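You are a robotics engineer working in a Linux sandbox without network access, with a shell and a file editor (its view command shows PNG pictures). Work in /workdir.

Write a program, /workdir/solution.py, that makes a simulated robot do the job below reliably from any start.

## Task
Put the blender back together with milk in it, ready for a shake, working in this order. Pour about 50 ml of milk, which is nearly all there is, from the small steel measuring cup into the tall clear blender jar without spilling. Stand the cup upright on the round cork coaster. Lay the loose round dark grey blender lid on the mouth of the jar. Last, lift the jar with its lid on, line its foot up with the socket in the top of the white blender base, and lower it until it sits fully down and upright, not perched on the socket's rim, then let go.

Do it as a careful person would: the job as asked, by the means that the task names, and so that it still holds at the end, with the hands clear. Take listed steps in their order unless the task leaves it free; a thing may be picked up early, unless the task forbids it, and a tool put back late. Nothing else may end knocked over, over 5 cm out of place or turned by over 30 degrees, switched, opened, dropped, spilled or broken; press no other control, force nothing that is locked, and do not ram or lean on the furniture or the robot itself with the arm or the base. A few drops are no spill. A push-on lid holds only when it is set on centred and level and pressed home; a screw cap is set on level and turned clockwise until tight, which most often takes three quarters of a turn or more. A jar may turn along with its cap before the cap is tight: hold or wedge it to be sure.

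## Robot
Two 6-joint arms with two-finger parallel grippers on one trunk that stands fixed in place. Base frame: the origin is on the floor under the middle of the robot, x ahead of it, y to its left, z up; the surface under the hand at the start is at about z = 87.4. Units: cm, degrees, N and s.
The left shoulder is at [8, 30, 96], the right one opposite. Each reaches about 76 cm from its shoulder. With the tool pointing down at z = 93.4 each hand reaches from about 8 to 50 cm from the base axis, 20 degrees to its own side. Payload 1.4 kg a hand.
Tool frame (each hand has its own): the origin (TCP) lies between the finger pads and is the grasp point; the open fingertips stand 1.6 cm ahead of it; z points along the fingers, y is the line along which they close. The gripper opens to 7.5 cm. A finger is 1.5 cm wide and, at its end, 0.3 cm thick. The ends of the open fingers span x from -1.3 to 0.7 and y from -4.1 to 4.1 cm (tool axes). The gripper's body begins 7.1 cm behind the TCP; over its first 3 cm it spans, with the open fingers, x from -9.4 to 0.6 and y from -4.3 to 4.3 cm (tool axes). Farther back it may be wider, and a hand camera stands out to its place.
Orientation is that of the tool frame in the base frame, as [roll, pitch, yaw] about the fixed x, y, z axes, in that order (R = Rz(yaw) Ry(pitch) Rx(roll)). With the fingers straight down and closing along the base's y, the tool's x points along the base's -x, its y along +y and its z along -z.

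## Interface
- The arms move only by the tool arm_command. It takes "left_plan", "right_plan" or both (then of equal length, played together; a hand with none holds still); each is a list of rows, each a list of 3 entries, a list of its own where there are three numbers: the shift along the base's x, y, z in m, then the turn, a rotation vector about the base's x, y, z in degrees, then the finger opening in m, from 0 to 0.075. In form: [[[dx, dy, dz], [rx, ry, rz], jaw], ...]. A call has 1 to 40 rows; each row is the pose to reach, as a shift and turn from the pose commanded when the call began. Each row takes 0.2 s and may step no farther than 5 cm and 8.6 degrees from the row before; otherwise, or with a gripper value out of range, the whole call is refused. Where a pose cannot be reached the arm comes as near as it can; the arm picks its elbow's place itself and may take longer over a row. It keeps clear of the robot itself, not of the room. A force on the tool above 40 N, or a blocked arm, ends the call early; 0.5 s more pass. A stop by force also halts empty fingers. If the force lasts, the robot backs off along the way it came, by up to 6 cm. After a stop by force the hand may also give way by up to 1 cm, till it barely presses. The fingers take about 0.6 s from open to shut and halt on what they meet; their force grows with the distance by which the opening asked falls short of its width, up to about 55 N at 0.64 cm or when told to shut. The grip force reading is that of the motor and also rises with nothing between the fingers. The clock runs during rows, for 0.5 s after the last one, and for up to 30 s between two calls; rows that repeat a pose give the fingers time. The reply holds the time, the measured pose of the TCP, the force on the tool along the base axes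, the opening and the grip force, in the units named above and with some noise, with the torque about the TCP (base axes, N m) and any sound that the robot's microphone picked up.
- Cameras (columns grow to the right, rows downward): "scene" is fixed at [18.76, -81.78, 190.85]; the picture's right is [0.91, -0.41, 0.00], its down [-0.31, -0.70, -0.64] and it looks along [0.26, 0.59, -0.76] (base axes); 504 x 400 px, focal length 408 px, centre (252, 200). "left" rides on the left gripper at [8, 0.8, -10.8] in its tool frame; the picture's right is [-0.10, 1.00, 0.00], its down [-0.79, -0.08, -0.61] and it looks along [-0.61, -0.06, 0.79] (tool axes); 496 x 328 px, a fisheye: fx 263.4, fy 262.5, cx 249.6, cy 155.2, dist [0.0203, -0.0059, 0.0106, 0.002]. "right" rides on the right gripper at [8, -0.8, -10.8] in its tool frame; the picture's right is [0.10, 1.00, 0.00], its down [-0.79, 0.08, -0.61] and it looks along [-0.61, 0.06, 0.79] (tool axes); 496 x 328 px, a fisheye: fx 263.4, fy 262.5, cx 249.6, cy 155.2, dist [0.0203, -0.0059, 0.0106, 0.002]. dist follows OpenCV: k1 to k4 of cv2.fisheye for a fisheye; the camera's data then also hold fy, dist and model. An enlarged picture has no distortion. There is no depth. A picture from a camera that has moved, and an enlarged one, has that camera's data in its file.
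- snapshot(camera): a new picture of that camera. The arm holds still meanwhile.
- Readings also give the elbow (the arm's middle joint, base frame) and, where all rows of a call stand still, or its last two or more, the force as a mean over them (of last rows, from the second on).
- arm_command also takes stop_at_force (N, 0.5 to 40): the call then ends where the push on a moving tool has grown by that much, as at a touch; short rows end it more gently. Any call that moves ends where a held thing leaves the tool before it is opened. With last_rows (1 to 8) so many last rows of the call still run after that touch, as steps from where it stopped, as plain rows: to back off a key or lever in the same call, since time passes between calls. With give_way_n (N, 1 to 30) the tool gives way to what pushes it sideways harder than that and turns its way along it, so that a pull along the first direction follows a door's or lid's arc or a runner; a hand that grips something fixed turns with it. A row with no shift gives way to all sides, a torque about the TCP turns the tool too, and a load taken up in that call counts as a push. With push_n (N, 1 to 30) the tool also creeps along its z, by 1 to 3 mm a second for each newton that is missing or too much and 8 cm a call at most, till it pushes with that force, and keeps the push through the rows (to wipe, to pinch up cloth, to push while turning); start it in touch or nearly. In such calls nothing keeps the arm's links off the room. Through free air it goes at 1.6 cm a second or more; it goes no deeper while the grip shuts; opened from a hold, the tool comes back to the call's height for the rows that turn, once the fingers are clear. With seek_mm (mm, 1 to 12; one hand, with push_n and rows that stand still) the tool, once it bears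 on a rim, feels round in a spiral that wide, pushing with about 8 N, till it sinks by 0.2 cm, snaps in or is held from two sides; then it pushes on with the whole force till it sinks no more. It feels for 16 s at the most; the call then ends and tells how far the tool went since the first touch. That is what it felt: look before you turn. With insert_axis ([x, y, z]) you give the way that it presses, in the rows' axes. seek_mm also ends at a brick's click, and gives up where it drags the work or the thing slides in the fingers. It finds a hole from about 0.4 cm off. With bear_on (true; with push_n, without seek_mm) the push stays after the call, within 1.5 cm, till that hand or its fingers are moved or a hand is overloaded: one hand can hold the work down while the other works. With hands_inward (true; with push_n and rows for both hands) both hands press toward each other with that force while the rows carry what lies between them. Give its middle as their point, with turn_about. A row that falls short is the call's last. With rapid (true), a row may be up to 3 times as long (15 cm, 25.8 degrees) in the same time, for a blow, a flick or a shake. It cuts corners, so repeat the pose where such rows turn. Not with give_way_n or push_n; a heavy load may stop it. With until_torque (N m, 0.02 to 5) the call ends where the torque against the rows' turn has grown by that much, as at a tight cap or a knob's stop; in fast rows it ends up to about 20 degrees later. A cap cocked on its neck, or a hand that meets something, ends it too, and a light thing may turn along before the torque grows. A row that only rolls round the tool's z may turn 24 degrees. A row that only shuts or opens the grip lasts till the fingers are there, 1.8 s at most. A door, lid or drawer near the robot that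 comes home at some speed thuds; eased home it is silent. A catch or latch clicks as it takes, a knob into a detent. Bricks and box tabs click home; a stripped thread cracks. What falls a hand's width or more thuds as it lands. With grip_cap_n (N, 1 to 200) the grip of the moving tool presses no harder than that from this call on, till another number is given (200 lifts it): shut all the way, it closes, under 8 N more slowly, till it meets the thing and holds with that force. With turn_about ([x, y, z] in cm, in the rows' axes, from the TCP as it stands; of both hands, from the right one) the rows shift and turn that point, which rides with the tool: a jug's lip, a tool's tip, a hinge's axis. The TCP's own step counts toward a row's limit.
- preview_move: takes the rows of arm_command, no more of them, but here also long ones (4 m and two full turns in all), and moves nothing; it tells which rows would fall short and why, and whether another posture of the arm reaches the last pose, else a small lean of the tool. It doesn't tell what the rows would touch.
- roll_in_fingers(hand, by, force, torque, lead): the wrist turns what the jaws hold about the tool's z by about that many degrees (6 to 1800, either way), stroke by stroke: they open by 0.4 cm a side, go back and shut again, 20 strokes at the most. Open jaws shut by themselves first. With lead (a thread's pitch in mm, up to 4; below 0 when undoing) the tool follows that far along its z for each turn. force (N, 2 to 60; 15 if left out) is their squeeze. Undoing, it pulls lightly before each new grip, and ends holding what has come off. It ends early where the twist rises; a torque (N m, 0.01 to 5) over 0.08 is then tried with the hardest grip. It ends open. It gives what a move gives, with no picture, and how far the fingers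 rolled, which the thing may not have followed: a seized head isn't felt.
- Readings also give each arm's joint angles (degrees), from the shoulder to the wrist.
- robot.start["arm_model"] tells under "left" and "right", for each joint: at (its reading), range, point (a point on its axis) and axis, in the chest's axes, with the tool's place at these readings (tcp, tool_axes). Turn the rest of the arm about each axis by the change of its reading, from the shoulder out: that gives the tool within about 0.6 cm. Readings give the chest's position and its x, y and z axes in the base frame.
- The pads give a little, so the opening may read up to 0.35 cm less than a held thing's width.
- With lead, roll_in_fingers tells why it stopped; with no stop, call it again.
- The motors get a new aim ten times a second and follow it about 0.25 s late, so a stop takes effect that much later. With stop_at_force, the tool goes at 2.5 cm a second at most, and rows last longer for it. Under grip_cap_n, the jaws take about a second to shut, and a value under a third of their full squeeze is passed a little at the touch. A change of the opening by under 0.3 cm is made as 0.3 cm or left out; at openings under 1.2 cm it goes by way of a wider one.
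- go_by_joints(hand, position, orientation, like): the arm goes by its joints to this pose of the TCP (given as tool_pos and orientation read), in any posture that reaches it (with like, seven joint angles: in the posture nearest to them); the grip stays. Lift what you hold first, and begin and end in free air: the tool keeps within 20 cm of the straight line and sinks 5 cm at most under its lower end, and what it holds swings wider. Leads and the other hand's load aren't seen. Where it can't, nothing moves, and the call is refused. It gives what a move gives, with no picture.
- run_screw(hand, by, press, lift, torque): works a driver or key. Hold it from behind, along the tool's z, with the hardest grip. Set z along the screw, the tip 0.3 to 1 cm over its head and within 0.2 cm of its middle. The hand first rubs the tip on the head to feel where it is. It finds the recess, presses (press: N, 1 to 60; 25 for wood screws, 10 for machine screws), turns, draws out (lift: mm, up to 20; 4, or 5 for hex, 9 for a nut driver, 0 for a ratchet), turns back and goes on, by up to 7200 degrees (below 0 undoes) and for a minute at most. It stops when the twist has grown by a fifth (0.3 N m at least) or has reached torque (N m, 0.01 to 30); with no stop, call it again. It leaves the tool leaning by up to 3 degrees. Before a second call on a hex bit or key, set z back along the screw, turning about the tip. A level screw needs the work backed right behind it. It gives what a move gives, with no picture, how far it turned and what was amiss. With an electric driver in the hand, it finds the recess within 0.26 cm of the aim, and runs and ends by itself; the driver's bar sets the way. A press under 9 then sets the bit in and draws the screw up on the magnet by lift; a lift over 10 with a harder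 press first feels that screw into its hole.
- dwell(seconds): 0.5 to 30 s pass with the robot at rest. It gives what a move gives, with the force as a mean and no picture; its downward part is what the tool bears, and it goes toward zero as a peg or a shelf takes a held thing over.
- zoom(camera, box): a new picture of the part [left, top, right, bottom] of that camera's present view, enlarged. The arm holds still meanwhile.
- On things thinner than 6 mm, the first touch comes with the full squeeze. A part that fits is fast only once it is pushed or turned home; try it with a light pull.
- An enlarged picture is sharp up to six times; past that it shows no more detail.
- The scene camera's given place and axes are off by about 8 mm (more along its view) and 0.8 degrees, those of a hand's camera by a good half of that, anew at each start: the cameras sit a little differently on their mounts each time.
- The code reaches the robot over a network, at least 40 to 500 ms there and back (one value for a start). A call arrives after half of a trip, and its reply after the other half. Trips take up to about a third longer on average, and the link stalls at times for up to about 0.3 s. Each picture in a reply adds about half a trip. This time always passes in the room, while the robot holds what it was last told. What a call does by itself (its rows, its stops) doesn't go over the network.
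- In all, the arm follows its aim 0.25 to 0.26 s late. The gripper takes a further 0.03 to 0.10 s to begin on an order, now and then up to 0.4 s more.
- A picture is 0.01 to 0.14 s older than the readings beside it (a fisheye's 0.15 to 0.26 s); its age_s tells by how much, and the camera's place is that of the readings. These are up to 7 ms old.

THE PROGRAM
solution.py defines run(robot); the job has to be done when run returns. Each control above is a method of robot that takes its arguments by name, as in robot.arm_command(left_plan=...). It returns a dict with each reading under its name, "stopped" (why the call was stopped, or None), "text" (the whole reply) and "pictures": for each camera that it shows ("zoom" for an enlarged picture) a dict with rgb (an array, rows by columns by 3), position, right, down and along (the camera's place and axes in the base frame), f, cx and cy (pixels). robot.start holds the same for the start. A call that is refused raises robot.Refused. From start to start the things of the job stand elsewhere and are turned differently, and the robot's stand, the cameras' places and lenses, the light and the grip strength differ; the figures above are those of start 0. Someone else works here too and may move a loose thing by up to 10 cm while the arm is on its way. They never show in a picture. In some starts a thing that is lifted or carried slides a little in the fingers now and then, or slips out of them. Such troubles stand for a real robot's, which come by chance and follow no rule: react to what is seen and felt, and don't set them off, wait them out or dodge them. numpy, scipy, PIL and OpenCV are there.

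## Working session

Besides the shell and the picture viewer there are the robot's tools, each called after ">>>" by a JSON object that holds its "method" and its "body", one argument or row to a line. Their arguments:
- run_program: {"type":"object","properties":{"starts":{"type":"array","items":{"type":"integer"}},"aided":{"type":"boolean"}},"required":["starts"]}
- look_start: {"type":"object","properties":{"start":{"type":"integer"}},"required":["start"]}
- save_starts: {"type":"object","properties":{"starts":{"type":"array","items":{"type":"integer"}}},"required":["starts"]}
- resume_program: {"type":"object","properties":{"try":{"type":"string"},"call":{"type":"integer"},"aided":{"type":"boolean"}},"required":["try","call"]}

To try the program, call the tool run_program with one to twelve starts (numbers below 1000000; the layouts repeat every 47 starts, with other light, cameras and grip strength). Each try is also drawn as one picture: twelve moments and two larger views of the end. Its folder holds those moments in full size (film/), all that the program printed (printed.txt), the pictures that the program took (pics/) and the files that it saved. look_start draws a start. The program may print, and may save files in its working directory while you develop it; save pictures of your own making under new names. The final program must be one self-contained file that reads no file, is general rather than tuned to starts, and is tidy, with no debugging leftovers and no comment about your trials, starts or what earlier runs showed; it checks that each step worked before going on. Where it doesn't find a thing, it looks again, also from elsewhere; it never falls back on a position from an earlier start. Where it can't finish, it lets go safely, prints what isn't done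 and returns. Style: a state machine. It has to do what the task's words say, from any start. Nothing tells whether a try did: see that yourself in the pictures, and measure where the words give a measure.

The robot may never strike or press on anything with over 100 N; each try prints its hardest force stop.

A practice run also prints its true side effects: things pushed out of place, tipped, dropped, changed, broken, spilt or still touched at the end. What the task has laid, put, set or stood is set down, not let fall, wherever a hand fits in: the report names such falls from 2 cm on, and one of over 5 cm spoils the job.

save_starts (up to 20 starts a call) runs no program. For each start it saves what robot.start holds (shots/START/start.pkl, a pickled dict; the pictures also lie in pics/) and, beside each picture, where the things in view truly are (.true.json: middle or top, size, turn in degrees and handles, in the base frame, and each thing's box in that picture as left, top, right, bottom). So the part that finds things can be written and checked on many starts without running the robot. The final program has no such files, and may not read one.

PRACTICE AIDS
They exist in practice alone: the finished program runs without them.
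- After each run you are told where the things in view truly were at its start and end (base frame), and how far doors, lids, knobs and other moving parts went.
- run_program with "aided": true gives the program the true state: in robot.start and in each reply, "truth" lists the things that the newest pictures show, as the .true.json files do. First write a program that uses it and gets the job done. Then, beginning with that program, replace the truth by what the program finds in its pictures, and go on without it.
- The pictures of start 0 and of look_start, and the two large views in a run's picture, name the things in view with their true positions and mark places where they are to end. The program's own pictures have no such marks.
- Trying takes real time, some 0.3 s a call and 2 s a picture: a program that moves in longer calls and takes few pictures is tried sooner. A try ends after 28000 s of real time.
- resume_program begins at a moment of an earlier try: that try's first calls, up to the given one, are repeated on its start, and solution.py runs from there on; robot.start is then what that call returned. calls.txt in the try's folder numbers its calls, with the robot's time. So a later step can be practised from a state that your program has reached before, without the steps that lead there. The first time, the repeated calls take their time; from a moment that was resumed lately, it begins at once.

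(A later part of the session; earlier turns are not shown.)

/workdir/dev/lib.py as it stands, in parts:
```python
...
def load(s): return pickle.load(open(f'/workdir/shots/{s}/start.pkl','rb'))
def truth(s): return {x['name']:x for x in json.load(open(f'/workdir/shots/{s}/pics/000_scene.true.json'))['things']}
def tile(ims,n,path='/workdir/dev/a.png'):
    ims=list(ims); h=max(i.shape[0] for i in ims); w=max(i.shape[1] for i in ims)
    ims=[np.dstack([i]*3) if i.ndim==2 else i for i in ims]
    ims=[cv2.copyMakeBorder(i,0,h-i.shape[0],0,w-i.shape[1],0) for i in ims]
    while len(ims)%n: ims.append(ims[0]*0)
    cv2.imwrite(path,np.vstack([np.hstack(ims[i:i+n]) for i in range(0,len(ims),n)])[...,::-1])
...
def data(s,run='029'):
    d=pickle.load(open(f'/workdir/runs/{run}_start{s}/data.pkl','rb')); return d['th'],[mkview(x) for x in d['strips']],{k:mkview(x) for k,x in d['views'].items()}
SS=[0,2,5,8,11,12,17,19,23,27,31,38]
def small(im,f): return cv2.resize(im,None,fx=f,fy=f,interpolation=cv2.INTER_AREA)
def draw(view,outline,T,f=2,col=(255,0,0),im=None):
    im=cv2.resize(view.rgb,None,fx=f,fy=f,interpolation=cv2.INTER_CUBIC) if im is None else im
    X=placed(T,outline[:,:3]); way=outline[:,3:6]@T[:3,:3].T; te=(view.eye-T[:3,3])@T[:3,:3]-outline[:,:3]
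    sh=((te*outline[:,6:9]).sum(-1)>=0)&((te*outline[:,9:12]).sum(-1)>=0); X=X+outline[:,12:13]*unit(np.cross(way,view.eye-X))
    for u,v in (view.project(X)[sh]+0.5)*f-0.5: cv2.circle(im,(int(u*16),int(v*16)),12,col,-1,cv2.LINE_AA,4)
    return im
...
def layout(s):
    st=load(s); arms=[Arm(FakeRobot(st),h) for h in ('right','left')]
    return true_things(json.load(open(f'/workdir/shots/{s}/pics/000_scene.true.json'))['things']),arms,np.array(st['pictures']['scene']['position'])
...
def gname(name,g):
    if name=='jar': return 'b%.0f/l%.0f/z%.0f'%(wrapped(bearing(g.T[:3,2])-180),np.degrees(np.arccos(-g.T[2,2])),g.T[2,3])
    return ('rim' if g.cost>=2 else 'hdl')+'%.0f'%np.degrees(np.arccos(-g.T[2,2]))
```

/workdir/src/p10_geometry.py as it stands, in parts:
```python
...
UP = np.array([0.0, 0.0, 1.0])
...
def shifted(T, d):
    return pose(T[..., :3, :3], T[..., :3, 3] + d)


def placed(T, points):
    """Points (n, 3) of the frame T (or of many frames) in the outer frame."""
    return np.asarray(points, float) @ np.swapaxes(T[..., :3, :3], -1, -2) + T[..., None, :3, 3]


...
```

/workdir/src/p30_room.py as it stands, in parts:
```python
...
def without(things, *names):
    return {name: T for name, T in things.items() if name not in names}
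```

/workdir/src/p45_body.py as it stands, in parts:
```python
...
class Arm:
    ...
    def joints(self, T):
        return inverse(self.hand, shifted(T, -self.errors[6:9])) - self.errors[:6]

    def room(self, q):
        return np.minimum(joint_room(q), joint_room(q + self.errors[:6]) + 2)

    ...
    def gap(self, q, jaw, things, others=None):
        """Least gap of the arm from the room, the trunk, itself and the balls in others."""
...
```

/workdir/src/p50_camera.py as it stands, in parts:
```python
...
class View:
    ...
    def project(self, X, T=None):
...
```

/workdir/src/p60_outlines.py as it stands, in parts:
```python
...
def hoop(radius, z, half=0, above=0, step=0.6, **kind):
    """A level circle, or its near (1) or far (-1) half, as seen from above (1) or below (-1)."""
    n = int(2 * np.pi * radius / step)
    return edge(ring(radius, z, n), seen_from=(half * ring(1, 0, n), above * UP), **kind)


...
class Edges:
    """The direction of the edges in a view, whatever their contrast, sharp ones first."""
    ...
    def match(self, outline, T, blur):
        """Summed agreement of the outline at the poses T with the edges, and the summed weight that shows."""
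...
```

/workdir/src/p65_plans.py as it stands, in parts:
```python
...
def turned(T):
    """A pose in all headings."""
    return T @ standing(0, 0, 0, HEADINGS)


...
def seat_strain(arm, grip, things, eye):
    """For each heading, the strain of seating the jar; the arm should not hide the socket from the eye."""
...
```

```bash
cd /workdir/dev; cat mk.sh x_common.py x_aid.py lib.py p1.py e9.py v1.py v3.py; python t0.py
```

```text
#!/bin/bash
cd /workdir; cat src/p*.py dev/x_common.py dev/x_aid.py "${@/#/dev/}" > solution.py; python -m pyflakes solution.py 2>/dev/null | head; python -m py_compile solution.py

import pickle, time
np.set_printoptions(precision=2, suppress=True, linewidth=170)
def true_things(truth):
    t = {x['name']: x for x in truth}; out = {}
    def frame(x, off, handle):
        c = np.array(x['centre']); d = unit(np.array(x['handles'][0])[:2]-c[:2]) if handle else np.zeros(2)
        return standing(c[0]-off*d[0], c[1]-off*d[1], x['foot_top_z'][0], (x['yaw']+handle-360) if handle else 0)
    if 'measuring cup' in t: out['cup'] = frame(t['measuring cup'], 4.35, 360)
    if 'blender jar' in t: out['jar'] = frame(t['blender jar'], 2.6, 180)
    if 'blender jar lid' in t: out['lid'] = frame(t['blender jar lid'], 0, 0)
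    if 'cork coaster' in t: out['coaster'] = frame(t['cork coaster'], 0, 0)
    if 'blender base jar seat' in t: out['base'] = standing(*t['blender base jar seat']['top'][:2], COUNTER)
    return out

def circle(v,c,r,sign,chan):
    c=np.array(c,float)
    for it,w in enumerate((3.0,1.0,0.4,0.3)):
        n=ring(1,0,90); s=np.linspace(-w,w,61); X=c+n[:,None]*(r+s)[None,:,None]
        p=v.sample(chan,v.project(X)); g=sign*np.gradient(cv2.GaussianBlur(p,(0,0),1.2),axis=1); k=g.argmax(1)
        far=n[:,:2]@unit(c[:2]-v.eye[:2])>-0.1
        f=least_squares(lambda x:(n[:,:2]@x-s[k])[far],[0,0],loss='cauchy',f_scale=0.05 if it>1 else 0.3); c[:2]+=f.x
    return c
class Spy:
    """Wraps the robot, keeps the latest truth and a log."""
    def __init__(s, robot): s.r=robot; s.start=robot.start; s.Refused=robot.Refused; s.truth={x['name']:x for x in robot.start.get('truth',[])}; s.last=robot.start; s.n=0
    def __getattr__(s, k):
        def f(**kw):
            r=getattr(s.r,k)(**kw); s.n+=1
            if 'time_s' in r: s.last=r
            for x in r.get('truth',[]): s.truth[x['name']]=x
            return r
        return f
def save_state(b, name='state.pkl'):
    pickle.dump(dict(err={h:(a.errors,a.mount) for h,a in b.arms.items()},scene=b.scene.T,given=b.given_scene,scene_pic=b.robot.start['pictures']['scene'],strips=[v.__dict__ for v in b.strips],things=b.things,anchor=b.anchor,n=b.robot.n),open(name,'wb'))
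def load_state(robot, path):
    d=pickle.load(open(path,'rb')); spy=Spy(robot); spy.start=dict(robot.start); 
    spy.start['pictures']={k:d['scene_pic'] for k in ('scene','left','right')}
    b=Body(spy); b.scene.T=d['scene']; b.given_scene=d['given']; b.things=d['things']; b.anchor=d['anchor']
    for h,a in b.arms.items(): a.errors,a.mount=d['err'][h]
    b.strips=[View.__new__(View) for _ in d['strips']]
    for v,x in zip(b.strips,d['strips']): v.__dict__.update(x)
    b.map=CounterMap(b.strips); return b
def aided_body(robot):
    b=Body(Spy(robot)); th=true_things(robot.start['truth']); b.things=dict(th); b.park(); b.map_counter(); print('misses',np.array(b.calibrate()))
    for a in b.arms.values(): print(a.hand,a.errors)
    th=true_things(list(b.robot.truth.values()))
    A,B=th['lid'][:3,3],th['coaster'][:3,3]; v=b.scene_zoom(A,12); p=circle(v,A+[0,0,1.8],7.47,1,v.grey)
    v=b.scene_zoom(B,10); rgb=v.rgb.astype(np.float32); q=circle(v,B+[0,0,.5],4.8,-1,rgb[...,0]-rgb[...,2])
    R=spin(2,bearing(q-p)-bearing(B-A)); b.anchor=pose(R,np.r_[((p+q)/2-R@(A+B)/2)[:2],0])
    print('anchor',b.anchor[:3,3],heading_of(b.anchor),'scale',np.linalg.norm((q-p)[:2])/np.linalg.norm((B-A)[:2]),'calls',b.robot.n)
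    b.things={k:b.anchor@T for k,T in th.items()}; save_state(b); return b
def refresh(b,*names):
    b.robot.snapshot(camera='scene'); th=true_things(list(b.robot.truth.values()))
    for k in names: b.things[k]=b.anchor@th[k]
def tell(b,name,tag=''):
    b.robot.snapshot(camera='scene'); x=b.robot.truth[name]; print(tag,name,{k:x[k] for k in x if k not in('name','box','size')})
def safe(f,*a,**k):
    try: f(*a,**k)
    except Stopped as e: print('STOP',str(e)[:110])
NAMES={'jar':'blender jar','cup':'measuring cup','lid':'blender jar lid'}
def rep(b,name,tag,a,T):
    b.robot.snapshot(camera='scene'); x=b.robot.truth[NAMES[name]]; print(tag,'tilt',x['tilt'],x['centre'],x['yaw'],'d',a.tool()[:3,3]-T[:3,3],turn_between(T,a.tool()),'F',a.force,'w',a.width)
import glob, sys, pickle, json, os, time
exec(''.join(open(f).read() for f in sorted(glob.glob('/workdir/src/p*.py'))), globals())
np.set_printoptions(precision=2, suppress=True, linewidth=170)
def load(s): return pickle.load(open(f'/workdir/shots/{s}/start.pkl','rb'))
def truth(s): return {x['name']:x for x in json.load(open(f'/workdir/shots/{s}/pics/000_scene.true.json'))['things']}
def tile(ims,n,path='/workdir/dev/a.png'):
    ims=list(ims); h=max(i.shape[0] for i in ims); w=max(i.shape[1] for i in ims)
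    ims=[np.dstack([i]*3) if i.ndim==2 else i for i in ims]
    ims=[cv2.copyMakeBorder(i,0,h-i.shape[0],0,w-i.shape[1],0) for i in ims]
    while len(ims)%n: ims.append(ims[0]*0)
    cv2.imwrite(path,np.vstack([np.hstack(ims[i:i+n]) for i in range(0,len(ims),n)])[...,::-1])
def mkview(d):
    v=View.__new__(View); v.__dict__.update(d); return v
def data(s,run='029'):
    d=pickle.load(open(f'/workdir/runs/{run}_start{s}/data.pkl','rb')); return d['th'],[mkview(x) for x in d['strips']],{k:mkview(x) for k,x in d['views'].items()}
SS=[0,2,5,8,11,12,17,19,23,27,31,38]
def small(im,f): return cv2.resize(im,None,fx=f,fy=f,interpolation=cv2.INTER_AREA)
def draw(view,outline,T,f=2,col=(255,0,0),im=None):
    im=cv2.resize(view.rgb,None,fx=f,fy=f,interpolation=cv2.INTER_CUBIC) if im is None else im
    X=placed(T,outline[:,:3]); way=outline[:,3:6]@T[:3,:3].T; te=(view.eye-T[:3,3])@T[:3,:3]-outline[:,:3]
    sh=((te*outline[:,6:9]).sum(-1)>=0)&((te*outline[:,9:12]).sum(-1)>=0); X=X+outline[:,12:13]*unit(np.cross(way,view.eye-X))
    for u,v in (view.project(X)[sh]+0.5)*f-0.5: cv2.circle(im,(int(u*16),int(v*16)),12,col,-1,cv2.LINE_AA,4)
    return im
def whole(name): return np.vstack([o for o in OUTLINES[name] if o is not None])
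exec(open('/workdir/dev/x_common.py').read())
class FakeRobot:
    def __init__(s,start): s.start=start
def layout(s):
    st=load(s); arms=[Arm(FakeRobot(st),h) for h in ('right','left')]
    return true_things(json.load(open(f'/workdir/shots/{s}/pics/000_scene.true.json'))['things']),arms,np.array(st['pictures']['scene']['position'])
def fmt(T): return '(%.0f,%.0f,%.0f)'%(T[0,3],T[1,3],heading_of(T))
def gname(name,g):
    if name=='jar': return 'b%.0f/l%.0f/z%.0f'%(wrapped(bearing(g.T[:3,2])-180),np.degrees(np.arccos(-g.T[2,2])),g.T[2,3])
    return ('rim' if g.cost>=2 else 'hdl')+'%.0f'%np.degrees(np.arccos(-g.T[2,2]))
from lib import *
import warnings; warnings.simplefilter('ignore')
def jarplan(th,arms,eye):
    th=dict(th); out=''
    seat={}
    def held(arm,g):
        if (arm,id(g)) not in seat: seat[arm,id(g)]=seat_strain(arm,g,th,eye).min()
        return seat[arm,id(g)]
    def at(poses):
        xy,i=np.unique(poses[:,:3,3].round(3),axis=0,return_inverse=True)
        return np.min([lid_strain(arms[0],g,th,pose(p=xy)).min(-1) for g in GRIPS['lid']],0)[i.ravel()]
    for k in range(5):
        m=plan_moves('jar',arms,th,held,at)
        if not np.isfinite(m.cost): return out+' NONE'
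        out+=' [%.1f %s %s]'%(m.cost,m.arm.hand[0],gname('jar',m.grip))
        if m.place is None: return out
        th['jar']=m.place; out+=fmt(m.place)
    return out+' LOOP'
def cupplan(th,arms):
    th=dict(th); out=''
    def coast(arm,g): return grip_strain(arm,g,turned(shifted(th['coaster'],COASTER_TOP*UP)),without(th,'cup','coaster')).min()
    def held(arm,g): return pour_strain(arm,g,th).min()+min(coast(arm,g),MOVE_COST+1)
    for k in range(4):
        m=plan_moves('cup',arms,th,held)
        if not np.isfinite(m.cost): return out+' NONE',None
        out+=' [%.1f %s %s]'%(m.cost,m.arm.hand[0],gname('cup',m.grip))
        if m.place is None: break
        th['cup']=m.place; out+=fmt(m.place)
    c=grip_strain(m.arm,m.grip,turned(shifted(th['coaster'],COASTER_TOP*UP)),without(th,'cup','coaster'))
    return out+' coaster %.1f'%c.min(), turned(shifted(th['coaster'],COASTER_TOP*UP))[c.argmin() if np.isfinite(c.min()) else 10]
if __name__=='__main__':
  for s in eval(sys.argv[1]):
    th,arms,eye=layout(s); t=time.time(); o,C=cupplan(th,arms); t1=time.time()
    th2=dict(th); th2['cup']=C if C is not None else turned(th['coaster'])[10]
    print(s,'cup',fmt(th['cup']),o,'| jar',fmt(th['jar']),jarplan(th2,arms,eye),'%.0f+%.0fs'%(t1-t,time.time()-t1),flush=True)
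def grip(beta,lean,z,depth=2.6): return pose(pointing(180+beta,lean),[np.interp(z,[9,17.8],[10.7,11.5]),0,z])@pose(p=(0,0,depth))
def run(robot):
    b=load_state(robot,'/workdir/runs/009_start14/state.pkl'); a=b.arms['right']
    # cup by its handle
    C=b.things['cup']; G=pose(pointing(180,50),[7.5,0,4.9]); T=C@G; P=T@pose(p=(0,0,-5)); print(a.joints(T),a.gap(a.joints(T),4.5,b.things))
    a.set_jaw(4.5); b.go(a,a.joints(P)); a.settle(P); a.follow([T],1.5); a.settle(T); b.robot.snapshot(camera='right'); a.set_jaw(0); rep(b,'cup','gripped',a,T)
    U=shifted(T,[0,0,5]); a.follow([U],1.0); rep(b,'cup','lifted',a,U); b.robot.snapshot(camera='right')
    J=b.things['jar']; lip=np.array([0,CUP_RIM,CUP_HEIGHT])
    def poured(t,h=0,dz=1.5):
        R=spin(2,180+h)@spin(0,t); l=np.array([0,-CUP_RIM,CUP_HEIGHT]); return pose(R,J[:3,3]+spin(2,h)@[0,-2.0,22+dz]-R@l)@G
    V=shifted(poured(25,10,6),[-3,-10,0]); print(a.joints(V)); a.follow([shifted(U,[-3,-3,10]),V],1.5,4); rep(b,'cup','up',a,V)
    for t,dz in ((35,4.8),(45,4),(55,3),(62,2.5),(69,2),(76,1.5),(83,1.5),(92,1.5),(105,1.5)):
        V=poured(t,10,dz); a.follow([V],1.0,2); b.robot.dwell(seconds=1); rep(b,'cup','t%d'%t,a,V)
        if t in (55,69,83,105): b.scene_zoom(J[:3,3]+[0,0,15],18); b.robot.snapshot(camera='right')
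    print(b.robot.truth['measuring cup'],b.robot.truth['blender jar'])
    a.follow([poured(70,10,3),poured(35,10,6),shifted(poured(25,10,6),[-3,-10,0]),shifted(U,[-3,-3,10]),U],2.0,5); a.follow([T],1.0); a.set_jaw(4.5); a.follow([P],1.5); rep(b,'cup','free',a,P)
    # lid
    L=b.things['lid']; L=standing(*L[:3,3],-15); G=pose(pointing(0,50),[0,0,3.3]); T=L@G; P=T@pose(p=(0,0,-5)); print(a.joints(T),a.gap(a.joints(T),6.5,b.things))
    a.set_jaw(6.5); b.go(a,a.joints(P)); a.settle(P); a.follow([T],1.5); a.settle(T); a.set_jaw(0); rep(b,'lid','gripped',a,T)
    U=shifted(T,[0,0,8]); a.follow([U],1.5); rep(b,'lid','lifted',a,U)
    T=standing(*(J[:3,3]+[0,0,21]),18)@G; U=shifted(T,[0,0,2.2]); print(a.joints(U)); a.follow([shifted(U,[-3,-18,0]),U],2.5); a.settle(U); rep(b,'lid','over',a,U); print(inv(b.anchor)@J[:,3])
    b.scene_zoom(J[:3,3]+[0,0,22],12); b.robot.snapshot(camera='right')
    a.follow([shifted(T,[0,0,-.2])],0.5); rep(b,'lid','down',a,T); a.set_jaw(6.5); a.follow([T@pose(p=(0,0,-3.5))],1.5); rep(b,'lid','free',a,T); b.scene_zoom(J[:3,3]+[0,0,15],18)
    b.things['lid']=J@LID_ON_JAR; b.go(a,a.joints(J@grip(0,92,12.5)@pose(p=(0,0,-6))))
from lib import *
D=[data(s) for s in SS]; res={}
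def best(E,name,T0,span=3.0):
    o=OUTLINES[name][0]; g=np.stack(np.meshgrid(*[np.arange(-span,span,0.12)]*2,[0]),-1).reshape(-1,3)
    a,w=E.match(o,shifted(T0,g),1.0); T=shifted(T0,g[a.argmax()]); far=np.linalg.norm(g-g[a.argmax()],axis=1)>1.2; second=(a/w)[far].max()
    g=np.stack(np.meshgrid(*[np.arange(-.15,.16,0.03)]*2,[0]),-1).reshape(-1,3); a,w=E.match(o,shifted(T,g),0.7); T=shifted(T,g[a.argmax()]); out=[(a/w).max(),second]
    if OUTLINES[name][1] is not None:
        h=np.arange(-180,180,.5); a,w=E.match(OUTLINES[name][1],T@standing(0,0,0,h),0.8); i=a.argmax(); T=T@standing(0,0,0,h[i]); out+=[h[i],(a/w)[i],(a/w)[np.abs(wrapped(h-h[i]))>8].max()]
    return T,out
if __name__=='__main__':
  for name in OUTLINES:
    for s,(th,strips,views) in zip(SS,D):
        T,out=best(Edges(views[name]),name,th[name]); res[s,name]=T
        if name in('cup','jar'): print(name,s,(T-th[name])[:2,3],np.array(out))
        else: print(name if s==0 else '',np.array(out),end='')
    print()
  pickle.dump(res,open('v1.pkl','wb'))
  tile([draw(D[i][2]['jar'],whole('jar'),res[SS[i],'jar'])[40:780,240:800] for i in (3,5,1)],3,'a.png')
from lib import *
D=[data(s) for s in SS]; res=pickle.load(open('v1.pkl','rb')); ims=[]
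zs=np.arange(0.3,3,.04)
for s,(th,st,v) in zip(SS,D):
    E=Edges(v['cup']); T=res[s,'cup']; out=[]
    for r in (3.55,3.7):
        a,w=E.match(hoop(r,0,half=-1,step=.2),shifted(T,zs[:,None]*UP),0.5); out+=[zs[a.argmax()],(a/w).max()]
    print(s,np.array(out),'elev %.0f'%np.degrees(np.arcsin(unit(v['cup'].eye-T[:3,3])[2])))
    if s in (2,5,8,38):
        im=draw(v['cup'],np.vstack([hoop(3.65,1.4,step=.5),hoop(3.8,5.17,step=.5),edge(CUP_HANDLE)]),T,4); u,w=(v['cup'].project(placed(T,[[1.5,0,3.5]]))[0]*4).astype(int); ims.append(im[max(w-380,0):w+380,max(u-400,0):u+400])
tile(ims,2); im=cv2.imread('a.png'); cv2.imwrite('a.png',small(im,0.75))
0 cup(54,-33,-173) jar(48,-9,63) lid(50,-50) coaster(45,16) base(76,-26) cam [ 18.76 -81.78 190.85] 408
1 cup(55,-29,-177) jar(52,-15,0) lid(50,-55) coaster(44,11) base(76,-32) cam [ -0.7  -81.27 178.14] 401
2 cup(47,-26,155) jar(51,2,-93) lid(50,-40) coaster(50,17) base(76,-16) cam [ 34.9   48.82 194.93] 492
3 cup(46,-25,1) jar(49,-5,141) lid(50,-40) coaster(54,19) base(76,-16) cam [ 22.   -61.09 195.09] 427
4 cup(47,-21,-3) jar(51,1,-92) lid(50,-40) coaster(50,24) base(76,-16) cam [ 37.79  54.26 191.66] 440
5 cup(47,-33,-6) jar(44,-11,-24) lid(50,-50) coaster(52,7) base(76,-26) cam [  3.48 -60.38 200.17] 394
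6 cup(49,-18,174) jar(50,-1,162) lid(50,-40) coaster(50,20) base(76,-16) cam [ 21.86  47.2  192.15] 386
7 cup(46,-31,168) jar(45,-5,-107) lid(45,-45) coaster(44,15) base(72,-22) cam [  5.47 -57.98 188.03] 380
8 cup(44,-19,7) jar(52,0,0) lid(50,-40) coaster(49,25) base(76,-16) cam [  8.44 -92.89 210.73] 546
9 cup(40,-30,40) jar(42,-7,164) lid(45,-45) coaster(37,19) base(72,-22) cam [ 25.28 -63.76 193.53] 398
10 cup(48,-34,34) jar(49,-12,167) lid(50,-50) coaster(49,12) base(76,-26) cam [-17.42 -47.46 190.02] 398
11 cup(53,-16,-156) jar(49,0,159) lid(50,-40) coaster(48,19) base(76,-16) cam [ 10.84  55.93 178.24] 369
12 cup(41,-25,-75) jar(48,-11,178) lid(50,-50) coaster(50,6) base(76,-26) cam [  9.11  93.48 190.19] 497
13 cup(51,-27,97) jar(51,-3,93) lid(50,-40) coaster(42,24) base(76,-16) cam [ 10.31 -64.36 186.21] 406
14 cup(48,-30,-170) jar(49,-16,-174) lid(50,-50) coaster(42,17) base(76,-26) cam [  6.38 -75.61 191.45] 369
15 cup(48,-17,-59) jar(52,0,0) lid(50,-40) coaster(54,16) base(76,-16) cam [ 20.79  61.29 179.1 ] 377
16 cup(55,-24,136) jar(51,-3,167) lid(50,-40) coaster(44,23) base(76,-16) cam [ 13.16 -70.15 183.11] 395
17 cup(55,-22,-166) jar(50,1,-99) lid(50,-40) coaster(54,22) base(76,-16) cam [ -3.98 -72.58 165.51] 394
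18 cup(49,-24,-73) jar(43,-9,-7) lid(50,-50) coaster(49,11) base(76,-26) cam [  3.5  -50.48 199.43] 502
19 cup(44,-23,90) jar(52,0,0) lid(50,-40) coaster(45,18) base(76,-16) cam [ 29.72  69.92 222.06] 550
20 cup(57,-29,-178) jar(50,-12,172) lid(50,-50) coaster(45,5) base(76,-26) cam [  2.22 -77.41 178.79] 403
21 cup(56,-22,-173) jar(44,-3,-82) lid(50,-40) coaster(54,19) base(76,-16) cam [ 47.75  50.59 194.99] 450
22 cup(46,-30,104) jar(52,-5,0) lid(50,-45) coaster(50,15) base(76,-22) cam [ 19.01  66.23 170.77] 353
23 cup(50,-18,131) jar(47,4,12) lid(50,-40) coaster(51,24) base(76,-16) cam [ -1.43  94.54 181.21] 524
24 cup(56,-30,-173) jar(52,-15,0) lid(50,-55) coaster(45,15) base(76,-32) cam [ 11.8  -65.34 199.58] 444
25 cup(39,-25,21) jar(53,-3,88) lid(50,-40) coaster(54,20) base(76,-16) cam [ -8.95 -51.91 181.86] 398
26 cup(41,-24,64) jar(52,0,0) lid(50,-40) coaster(42,25) base(76,-16) cam [ 20.96 -56.35 196.16] 411
27 cup(48,-23,102) jar(52,0,0) lid(50,-40) coaster(41,29) base(76,-16) cam [  2.99 -41.55 193.11] 458
28 cup(43,-32,10) jar(51,-15,106) lid(50,-50) coaster(53,11) base(76,-26) cam [-11.8  -61.68 189.11] 488
29 cup(49,-23,-170) jar(52,-10,0) lid(50,-50) coaster(51,11) base(76,-26) cam [ -0.27 -59.86 191.64] 442
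30 cup(42,-28,-1) jar(47,-8,-95) lid(50,-50) coaster(46,16) base(76,-26) cam [ 37.6   63.7  229.34] 550
31 cup(55,-36,170) jar(43,-9,-17) lid(50,-50) coaster(53,13) base(76,-26) cam [-20.18 -79.71 220.07] 523
32 cup(43,-21,-3) jar(47,-8,86) lid(50,-40) coaster(43,23) base(76,-16) cam [ 30.09 -89.03 168.84] 384
33 cup(41,-24,37) jar(46,2,5) lid(50,-40) coaster(52,23) base(76,-16) cam [ 15.14  58.99 177.83] 374
34 cup(53,-23,175) jar(51,-3,-166) lid(50,-50) coaster(51,14) base(76,-26) cam [ 37.18  45.68 199.69] 477
35 cup(48,-23,95) jar(52,0,0) lid(50,-40) coaster(49,15) base(76,-16) cam [ 47.97  50.08 196.4 ] 488
36 cup(52,-28,-93) jar(42,-10,0) lid(50,-50) coaster(44,8) base(76,-26) cam [ 37.18  59.17 186.01] 504
37 cup(46,-23,-19) jar(44,-6,89) lid(50,-40) coaster(47,20) base(76,-16) cam [ 18.81 -57.23 195.99] 452
38 cup(49,-19,-145) jar(43,10,92) lid(50,-40) coaster(46,29) base(76,-16) cam [  6.79 -42.69 195.25] 418
39 cup(47,-25,-79) jar(47,-10,-5) lid(50,-50) coaster(44,8) base(76,-26) cam [   3.16 -105.7   206.46] 550
40 cup(43,-31,88) jar(44,-4,-3) lid(50,-45) coaster(45,19) base(76,-22) cam [ -0.86 -59.63 187.45] 433
41 cup(43,-24,-20) jar(47,-5,0) lid(45,-45) coaster(38,23) base(72,-22) cam [ 31.08 -78.52 183.31] 362
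42 cup(47,-26,164) jar(47,-10,0) lid(45,-50) coaster(43,16) base(72,-26) cam [ 10.69 -62.29 192.39] 399
43 cup(51,-26,168) jar(44,-9,4) lid(50,-50) coaster(44,19) base(76,-26) cam [ 44.61  49.93 196.52] 436
44 cup(54,-18,-126) jar(46,-3,2) lid(50,-40) coaster(50,29) base(76,-16) cam [  5.64 -75.82 219.67] 550
45 cup(53,-15,-172) jar(46,-0,-8) lid(50,-40) coaster(52,22) base(76,-16) cam [-20.62 -73.17 208.62] 550
46 cup(44,-30,-11) jar(48,-6,-173) lid(50,-50) coaster(52,11) base(76,-26) cam [ 23.58  60.82 183.96] 495
```

View /workdir/start0/pics/000_scene.png

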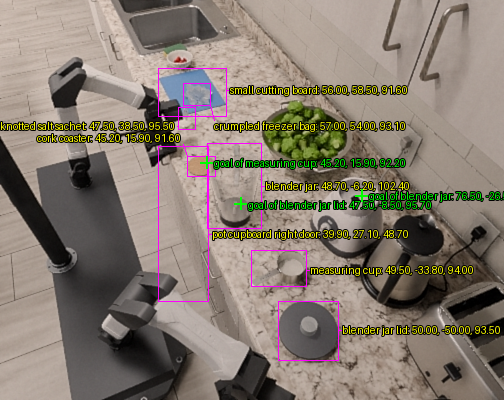

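```bash
cd /workdir/dev; python - <<'E'
from lib import *
ims=[]
for s in (8,19,27,11):
    th,st,v=data(s); B=th['base']; view=v['base'] if s!=27 else v['base']
    print(s,[k for k in v], view.focal, view.eye)
    im=cv2.resize(st[1].rgb,None,fx=1.5,fy=1.5,interpolation=cv2.INTER_CUBIC)
    o=np.vstack([hoop(12.5,0,step=2),hoop(5.75,16.5,step=2)])
    ims.append(draw(st[1],o,B,1.5,im=im))
tile(ims,2)
t=truth(8)
for k,x in t.items(): print(k,{a:b for a,b in x.items() if a not in('name','box')})
E
```

```text
8 ['wide', 'cup', 'jar', 'lid', 'coaster', 'base'] [2875.8 2875.8] [  8.44 -92.89 210.73]
19 ['wide', 'cup', 'jar', 'lid', 'coaster', 'base'] [2970.2 2970.2] [ 29.72  69.92 222.06]
27 ['wide', 'cup', 'jar', 'lid', 'coaster', 'base'] [2261.2 2261.2] [  2.99 -41.55 193.11]
11 ['wide', 'cup', 'jar', 'lid', 'coaster', 'base'] [2215. 2215.] [ 10.84  55.93 178.24]
measuring cup {'centre': [48.3, -18.3, 94.0], 'size': [16.5, 7.8, 5.2], 'yaw': 7.0, 'tilt': 0, 'foot_top_z': [91.4, 96.6], 'handles': [[53.1, -17.7, 96.4]]}
blender jar {'centre': [54.6, 0.0, 102.4], 'size': [19.6, 14.4, 22.0], 'yaw': 180.0, 'tilt': 0, 'foot_top_z': [91.4, 113.4], 'handles': [[63.0, 0.0, 105.4]]}
cork coaster {'centre': [49.2, 25.1, 91.6], 'size': [9.6, 9.6, 0.5], 'yaw': -172.0, 'tilt': 0, 'foot_top_z': [91.4, 91.9]}
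blender jar lid {'centre': [50.0, -40.0, 93.5], 'size': [15.0, 15.0, 4.2], 'yaw': -180.0, 'tilt': 0, 'foot_top_z': [91.4, 95.6], 'handles': [[50.0, -40.0, 94.4]]}
blender base jar seat {'top': [76.5, -16.5, 104.9], 'size': [10.0, 10.0], 'yaw': -80.0}
knotted salt sachet {'centre': [47.5, 48.5, 95.5], 'size': [6.5, 5.5, 8.2], 'yaw': 180.0, 'tilt': 0, 'foot_top_z': [91.4, 99.6]}
blender base dial {'centre': [66.7, -18.2, 98.4], 'handles': [[65.9, -18.4, 98.6]], 'moves': 'turns', 'axis': [0.95, 0.17, -0.28], 'pivot': [67.6, -18.1, 98.1], 'now': 0.0, 'shut_open': [0.0, 140.0]}
kettle switch {'centre': [69.4, -31.0, 95.2], 'handles': [[69.0, -30.8, 95.6]], 'moves': 'turns', 'axis': [-0.5, -0.87, 0.0], 'pivot': [72.8, -33.0, 95.2], 'now': 0.0, 'shut_open': [0.0, 14.0]}
pot cupboard right door {'centre': [39.9, 37.1, 48.7], 'handles': [[36.0, 51.8, 76.7]], 'moves': 'turns', 'axis': [0.0, 0.0, 1.0], 'pivot': [39.1, 17.9, 10.0], 'now': 0.0, 'shut_open': [0.0, 100.0]}
broccoli floret {'centre': [68.3, 15.1, 101.3], 'size': [5.7, 5.2, 5.5], 'yaw': -31.0, 'tilt': 73, 'foot_top_z': [97.3, 105.3]}
crumpled freezer bag {'centre': [57.0, 64.0, 93.1], 'size': [12.0, 15.0, 2.5], 'yaw': 180.0, 'tilt': 0, 'foot_top_z': [91.9, 94.4]}
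breakfast top drawer {'centre': [57.8, -1.7, 70.4], 'handles': [[36.0, -1.6, 74.3]], 'moves': 'slides', 'axis': [-1.0, 0.0, 0.0], 'now': 0.0, 'shut_open': [0.0, 40.0]}
```

View /workdir/dev/a.png

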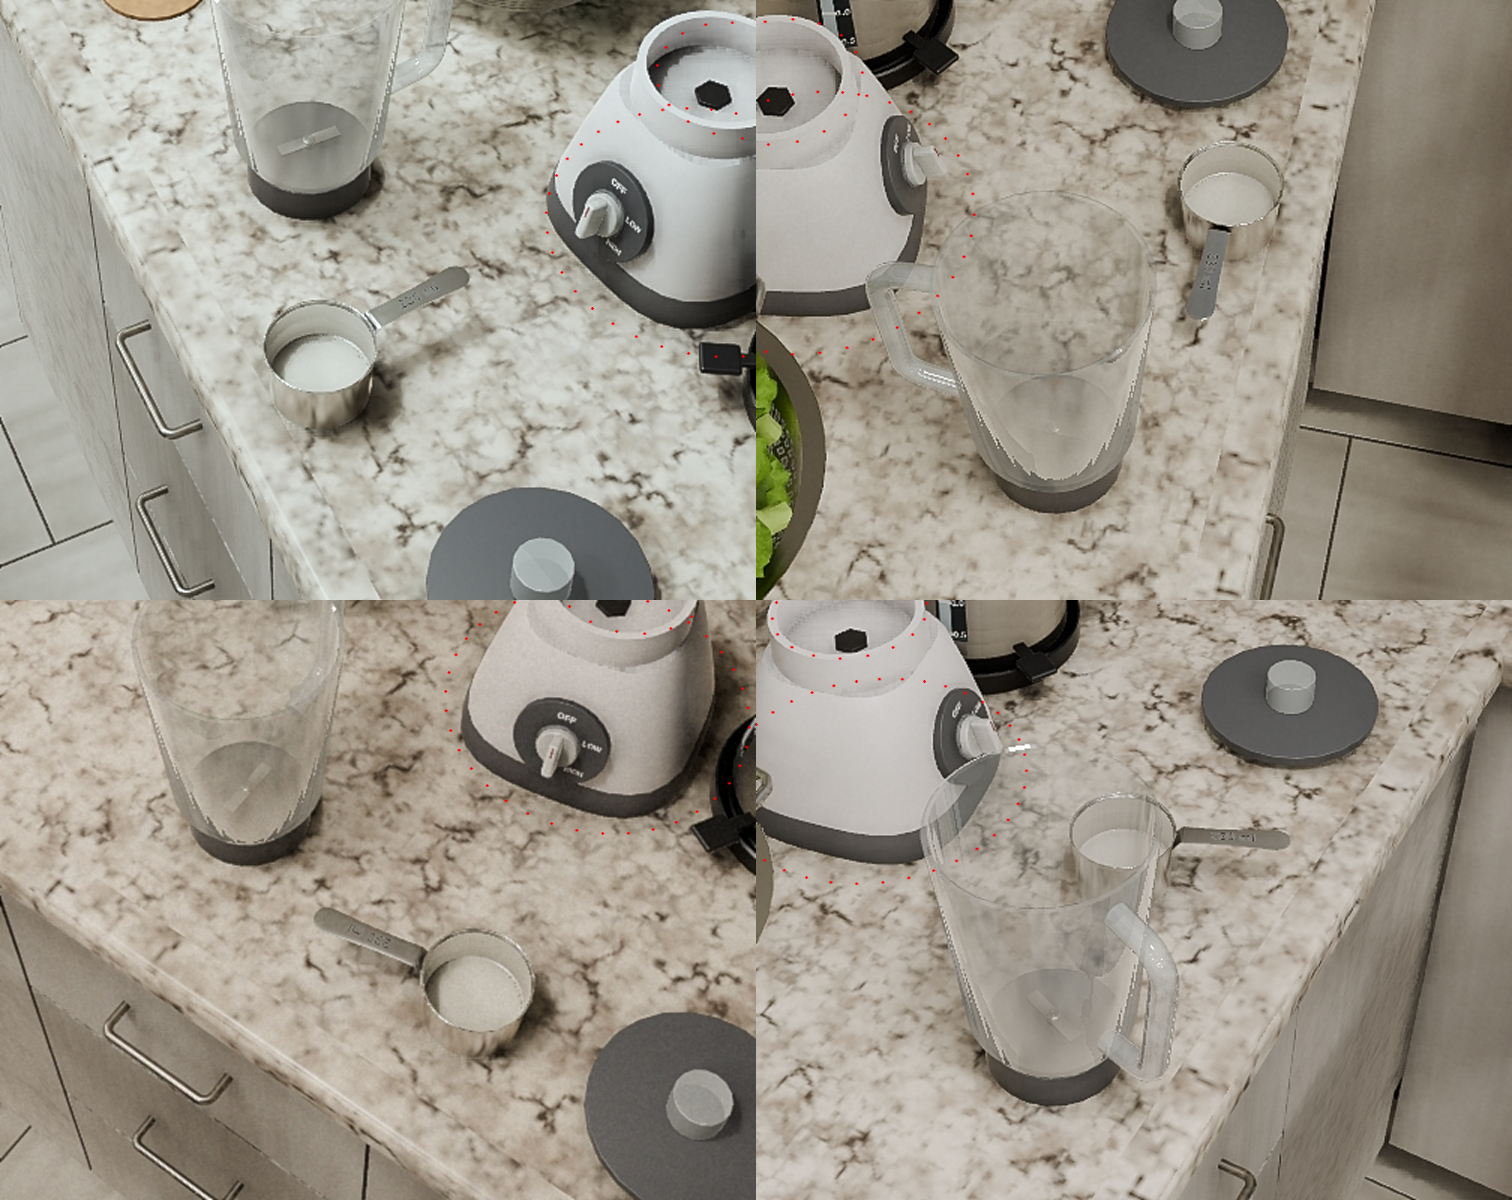

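```bash
cd /workdir/dev; python - <<'E'
from lib import *
import warnings; warnings.simplefilter('ignore')
print({truth(s)['blender base jar seat']['yaw'] for s in range(47) if 'blender base jar seat' in truth(s)})
for s in (8,1):
    th,arms,eye=layout(s); th['cup']=turned(th['coaster'])[10]; others=without(th,'jar')
    for arm in arms:
        for g in GRIPS['jar']:
            T=th['jar']@g.T; P=th['jar']@shifted(g.T,g.back); q=arm.joints(np.array([T,P,shifted(T,LIFT*UP)]))
            if arm.room(q).min()>-8: print(s,arm.hand,gname('jar',g),q[0],arm.room(q),arm.gap(q,g.jaw,others))
th,arms,eye=layout(8)
for arm in arms:
  print(arm.hand,[ (gname('jar',g),round(float(c.min()),1),int(HEADINGS[c.argmin()])) for g in GRIPS['jar'] for c in [seat_strain(arm,g,th,eye)] if np.isfinite(c.min())])
E
```

```text
{-80.0}
8 right b-91/l98/z11 [ 15.56  74.71  32.26 -43.49  18.08  30.63] [-1.74  0.35 -7.12] [-0.69 -1.68 -0.59]
8 right b-100/l89/z11 [ 16.09  58.53  50.91 -17.4   26.06   3.28] [14.06  8.01 12.19] [-0.18  0.72 -0.18]
8 right b-100/l89/z13 [ 16.04  58.76  45.93 -12.64  26.01   3.27] [11.93  7.98  5.46] [-0.31  1.93 -0.31]
8 right b-100/l89/z15 [15.99 59.84 39.34 -7.12 25.96  3.27] [ 5.34  7.95 -4.84] [-0.44  1.75 -0.44]
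8 right b-101/l97/z11 [ 15.71  60.58  56.9  -43.06  27.25  19.09] [15.25  9.49 15.25] [-0.66 -1.45 -0.22]
8 right b-101/l97/z13 [ 15.66  59.81  53.74 -39.16  27.2   19.12] [15.2   9.46 15.2 ] [-0.35  0.55 -0.35]
8 right b-101/l97/z15 [ 15.61  59.49  49.77 -34.9   27.15  19.15] [15.15  9.43 11.02] [-0.48  1.81 -0.48]
8 left b91/l98/z11 [ 15.56  74.71  32.26 -43.49  18.08  30.63] [-1.74  0.35 -7.12] [-5.45 -6.7  -5.45]
8 left b100/l89/z11 [ 16.09  58.53  50.91 -17.4   26.06   3.28] [14.06  8.01 12.19] [-3.35 -4.77 -3.35]
8 left b100/l89/z13 [ 16.04  58.76  45.93 -12.64  26.01   3.27] [11.93  7.98  5.46] [-3.53 -4.6  -3.16]
8 left b100/l89/z15 [15.99 59.84 39.34 -7.12 25.96  3.27] [ 5.34  7.95 -4.84] [-3.31 -4.77 -2.9 ]
8 left b101/l97/z11 [ 15.71  60.58  56.9  -43.06  27.25  19.09] [15.25  9.49 15.25] [-3.48 -4.61 -3.48]
8 left b101/l97/z13 [ 15.66  59.81  53.74 -39.16  27.2   19.12] [15.2   9.46 15.2 ] [-3.63 -4.79 -3.42]
8 left b101/l97/z15 [ 15.61  59.49  49.77 -34.9   27.15  19.15] [15.15  9.43 11.02] [-3.6  -4.63 -3.26]
1 right b-100/l89/z11 [  0.84  51.47  63.29 -19.95  10.83   0.4 ] [-1.17 -7.8  -1.17] [-0.18  0.72 -0.18]
1 right b-100/l89/z13 [  0.83  51.09  59.38 -15.66  10.83   0.4 ] [-1.17 -7.78 -1.17] [-0.31  1.93 -0.31]
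1 right b-100/l89/z15 [  0.83  51.18  54.65 -11.03  10.83   0.4 ] [-1.17 -7.76 -1.17] [-0.44  1.75 -0.44]
1 right b-101/l97/z11 [  0.35  58.95  64.91 -66.81  13.07  37.42] [ 1.07 -4.64  1.07] [-0.66 -1.45 -0.22]
1 right b-101/l97/z13 [  0.35  57.66  62.63 -63.23  13.07  37.43] [ 1.07 -3.69  1.07] [-0.35  0.55 -0.35]
1 right b-101/l97/z15 [  0.35  56.69  59.78 -59.42  13.07  37.43] [ 1.07 -3.68  1.07] [-0.48  1.81 -0.48]
right [('b58/l93/z11', 0.3, 165), ('b59/l101/z12', 0.0, 150), ('b59/l101/z14', 0.0, 150), ('b59/l101/z16', 0.4, 165), ('b-58/l93/z11', 1.9, 210), ('b-59/l101/z12', 0.9, 210), ('b-59/l101/z14', 0.8, 210), ('b-59/l101/z16', 1.3, 225), ('b75/l99/z12', 0.2, 150)]
left []
```

```bash
cd /workdir/dev; python - <<'E'
from lib import *
res=pickle.load(open('v1.pkl','rb')); ims=[]
for s in (8,19,27,11,12,38):
    th,st,v=data(s); B=res[s,'base']; view=v['wide']
    C=shifted(B,[1,31,0]); f=5
    im=draw(view,np.vstack([hoop(14,10.5,step=2),hoop(7,0,step=2)]),C,f)
    im=draw(view,np.vstack([hoop(9,2,step=2),hoop(8,14,step=2)]),shifted(B,[0,-20.5,0]),f,im=im,col=(0,0,255))
    u,w=(view.project(placed(B,[[0,10,8]]))[0]*f).astype(int); ims.append(small(im[max(w-450,0):w+450,max(u-550,0):u+550],0.6))
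tile(ims,3)
E
```

```text
(no output)
```

View /workdir/dev/a.png

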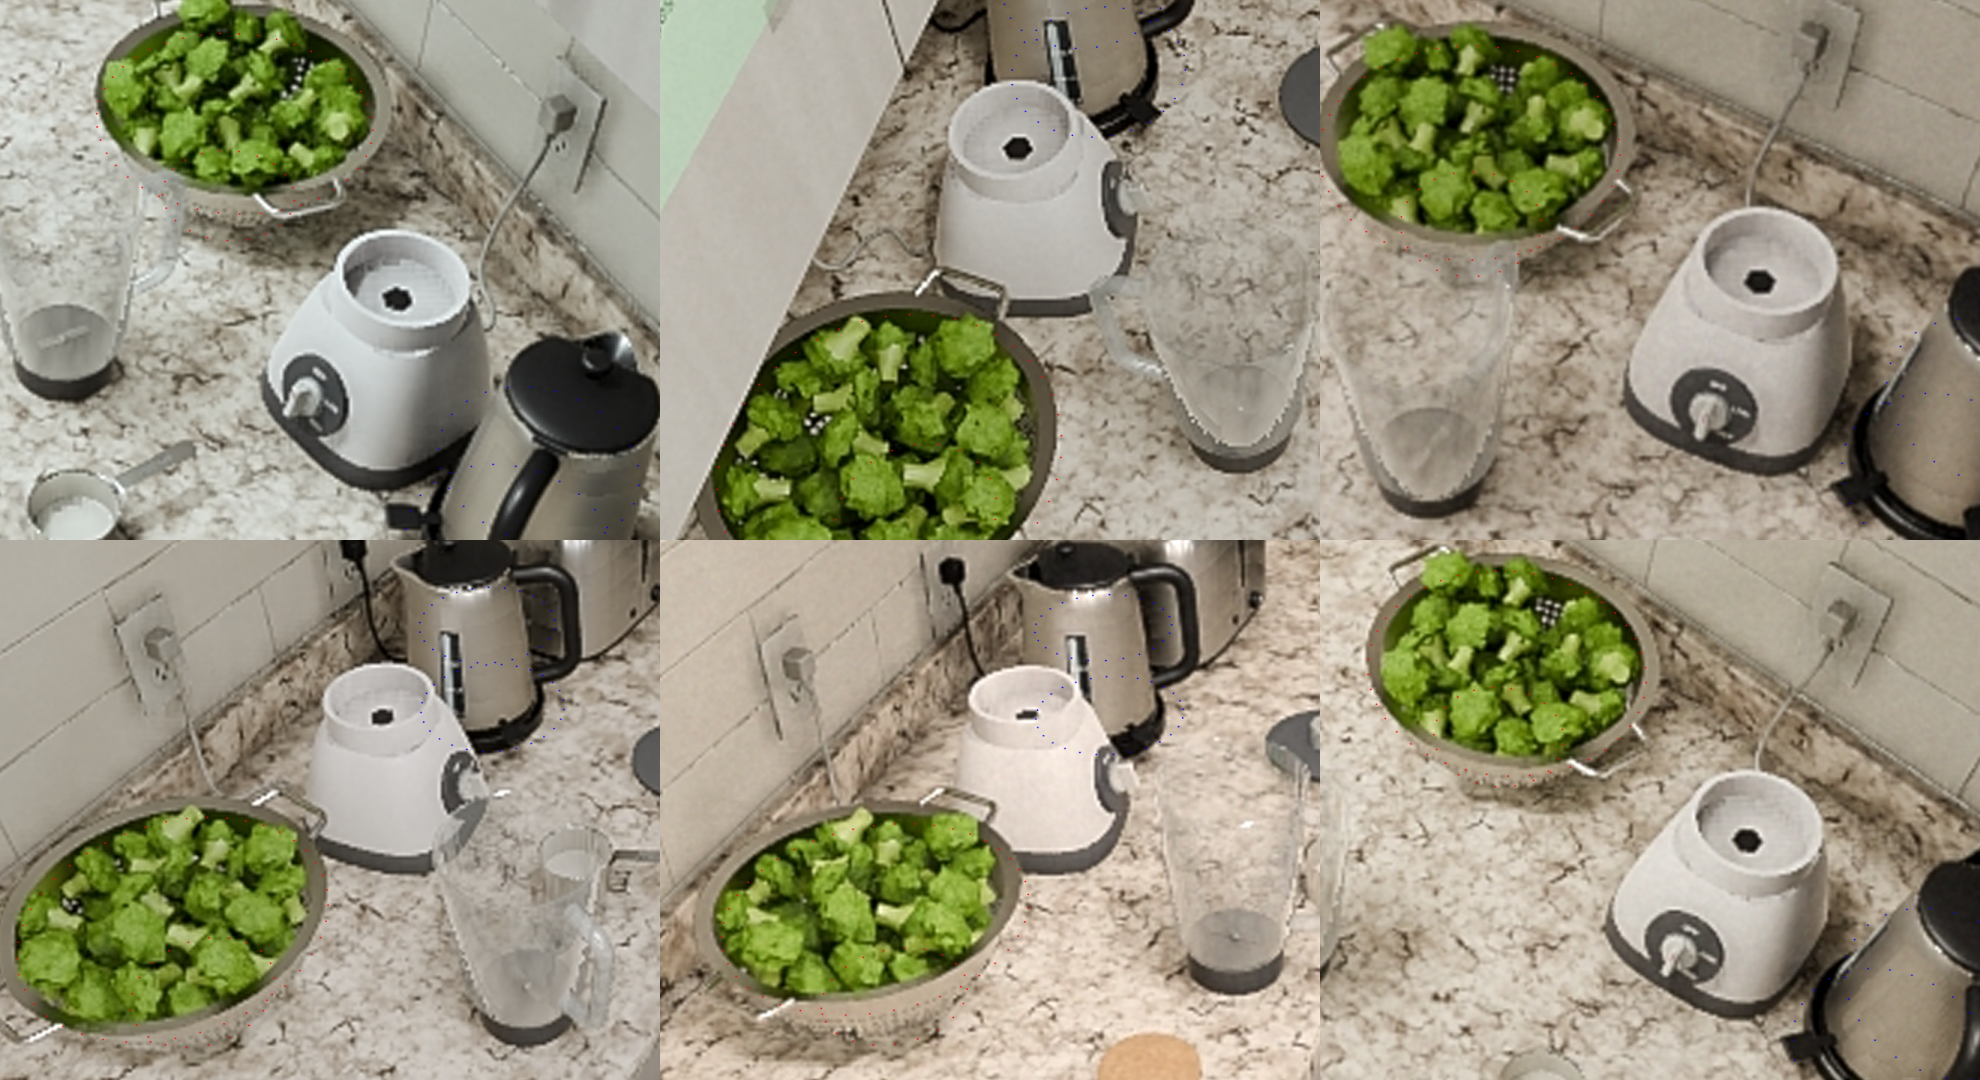

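```bash
cd /workdir/dev; python - <<'E'
from lib import *
res=pickle.load(open('v1.pkl','rb')); D=[(Edges(data(s)[2]['wide']),res[s,'base']) for s in SS]
best=[]
g=np.stack(np.meshgrid(np.arange(0,7,.33),np.arange(27,35,.33),np.arange(9,16,.5)),-1).reshape(-1,3)
for r in np.arange(11.5,15.1,.5):
    o=hoop(r,0,step=2.0,dark=1); sc=sum(E.match(o,shifted(B,g),0.7)[0] for E,B in D)/len(o)/len(D); print(r,g[sc.argmax()],sc.max())
g=np.stack(np.meshgrid(np.arange(-2,7,.33),np.arange(-26,-17,.33),[0]),-1).reshape(-1,3)
for r in np.arange(7,10.1,.5):
    o=hoop(r,0,step=1.5,dark=1,half=1); sc=sum(E.match(o,shifted(B,g),0.7)[0] for E,B in D)/len(o)/len(D); print('kettle',r,g[sc.argmax()],sc.max())
E
```

```text
11.5 [ 1.98 34.26 12.5 ] 0.23754697095914615
12.0 [ 1.98 29.64 12.5 ] 0.2712152936778633
12.5 [ 1.65 30.3  12.5 ] 0.3044796645230985
13.0 [ 1.98 30.96 12.  ] 0.36952686892641323
13.5 [ 0.99 30.96 12.5 ] 0.4508803270385721
14.0 [ 1.65 31.62 12.  ] 0.4430475049122747
14.5 [ 0.33 31.62 13.  ] 0.2944602199266954
15.0 [ 2.64 30.63 12.  ] 0.26771832757832253
kettle 7.0 [  0.64 -20.39   0.  ] 0.18999007194646442
kettle 7.5 [  1.3  -20.06   0.  ] 0.1953956082952135
kettle 8.0 [  1.63 -20.39   0.  ] 0.21189143299149685
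kettle 8.5 [  2.29 -20.06   0.  ] 0.22328851387105672
kettle 9.0 [  2.95 -20.06   0.  ] 0.20675027601083554
kettle 9.5 [  3.28 -20.39   0.  ] 0.2006294027270256
kettle 10.0 [  3.94 -20.39   0.  ] 0.19173065919855872
```

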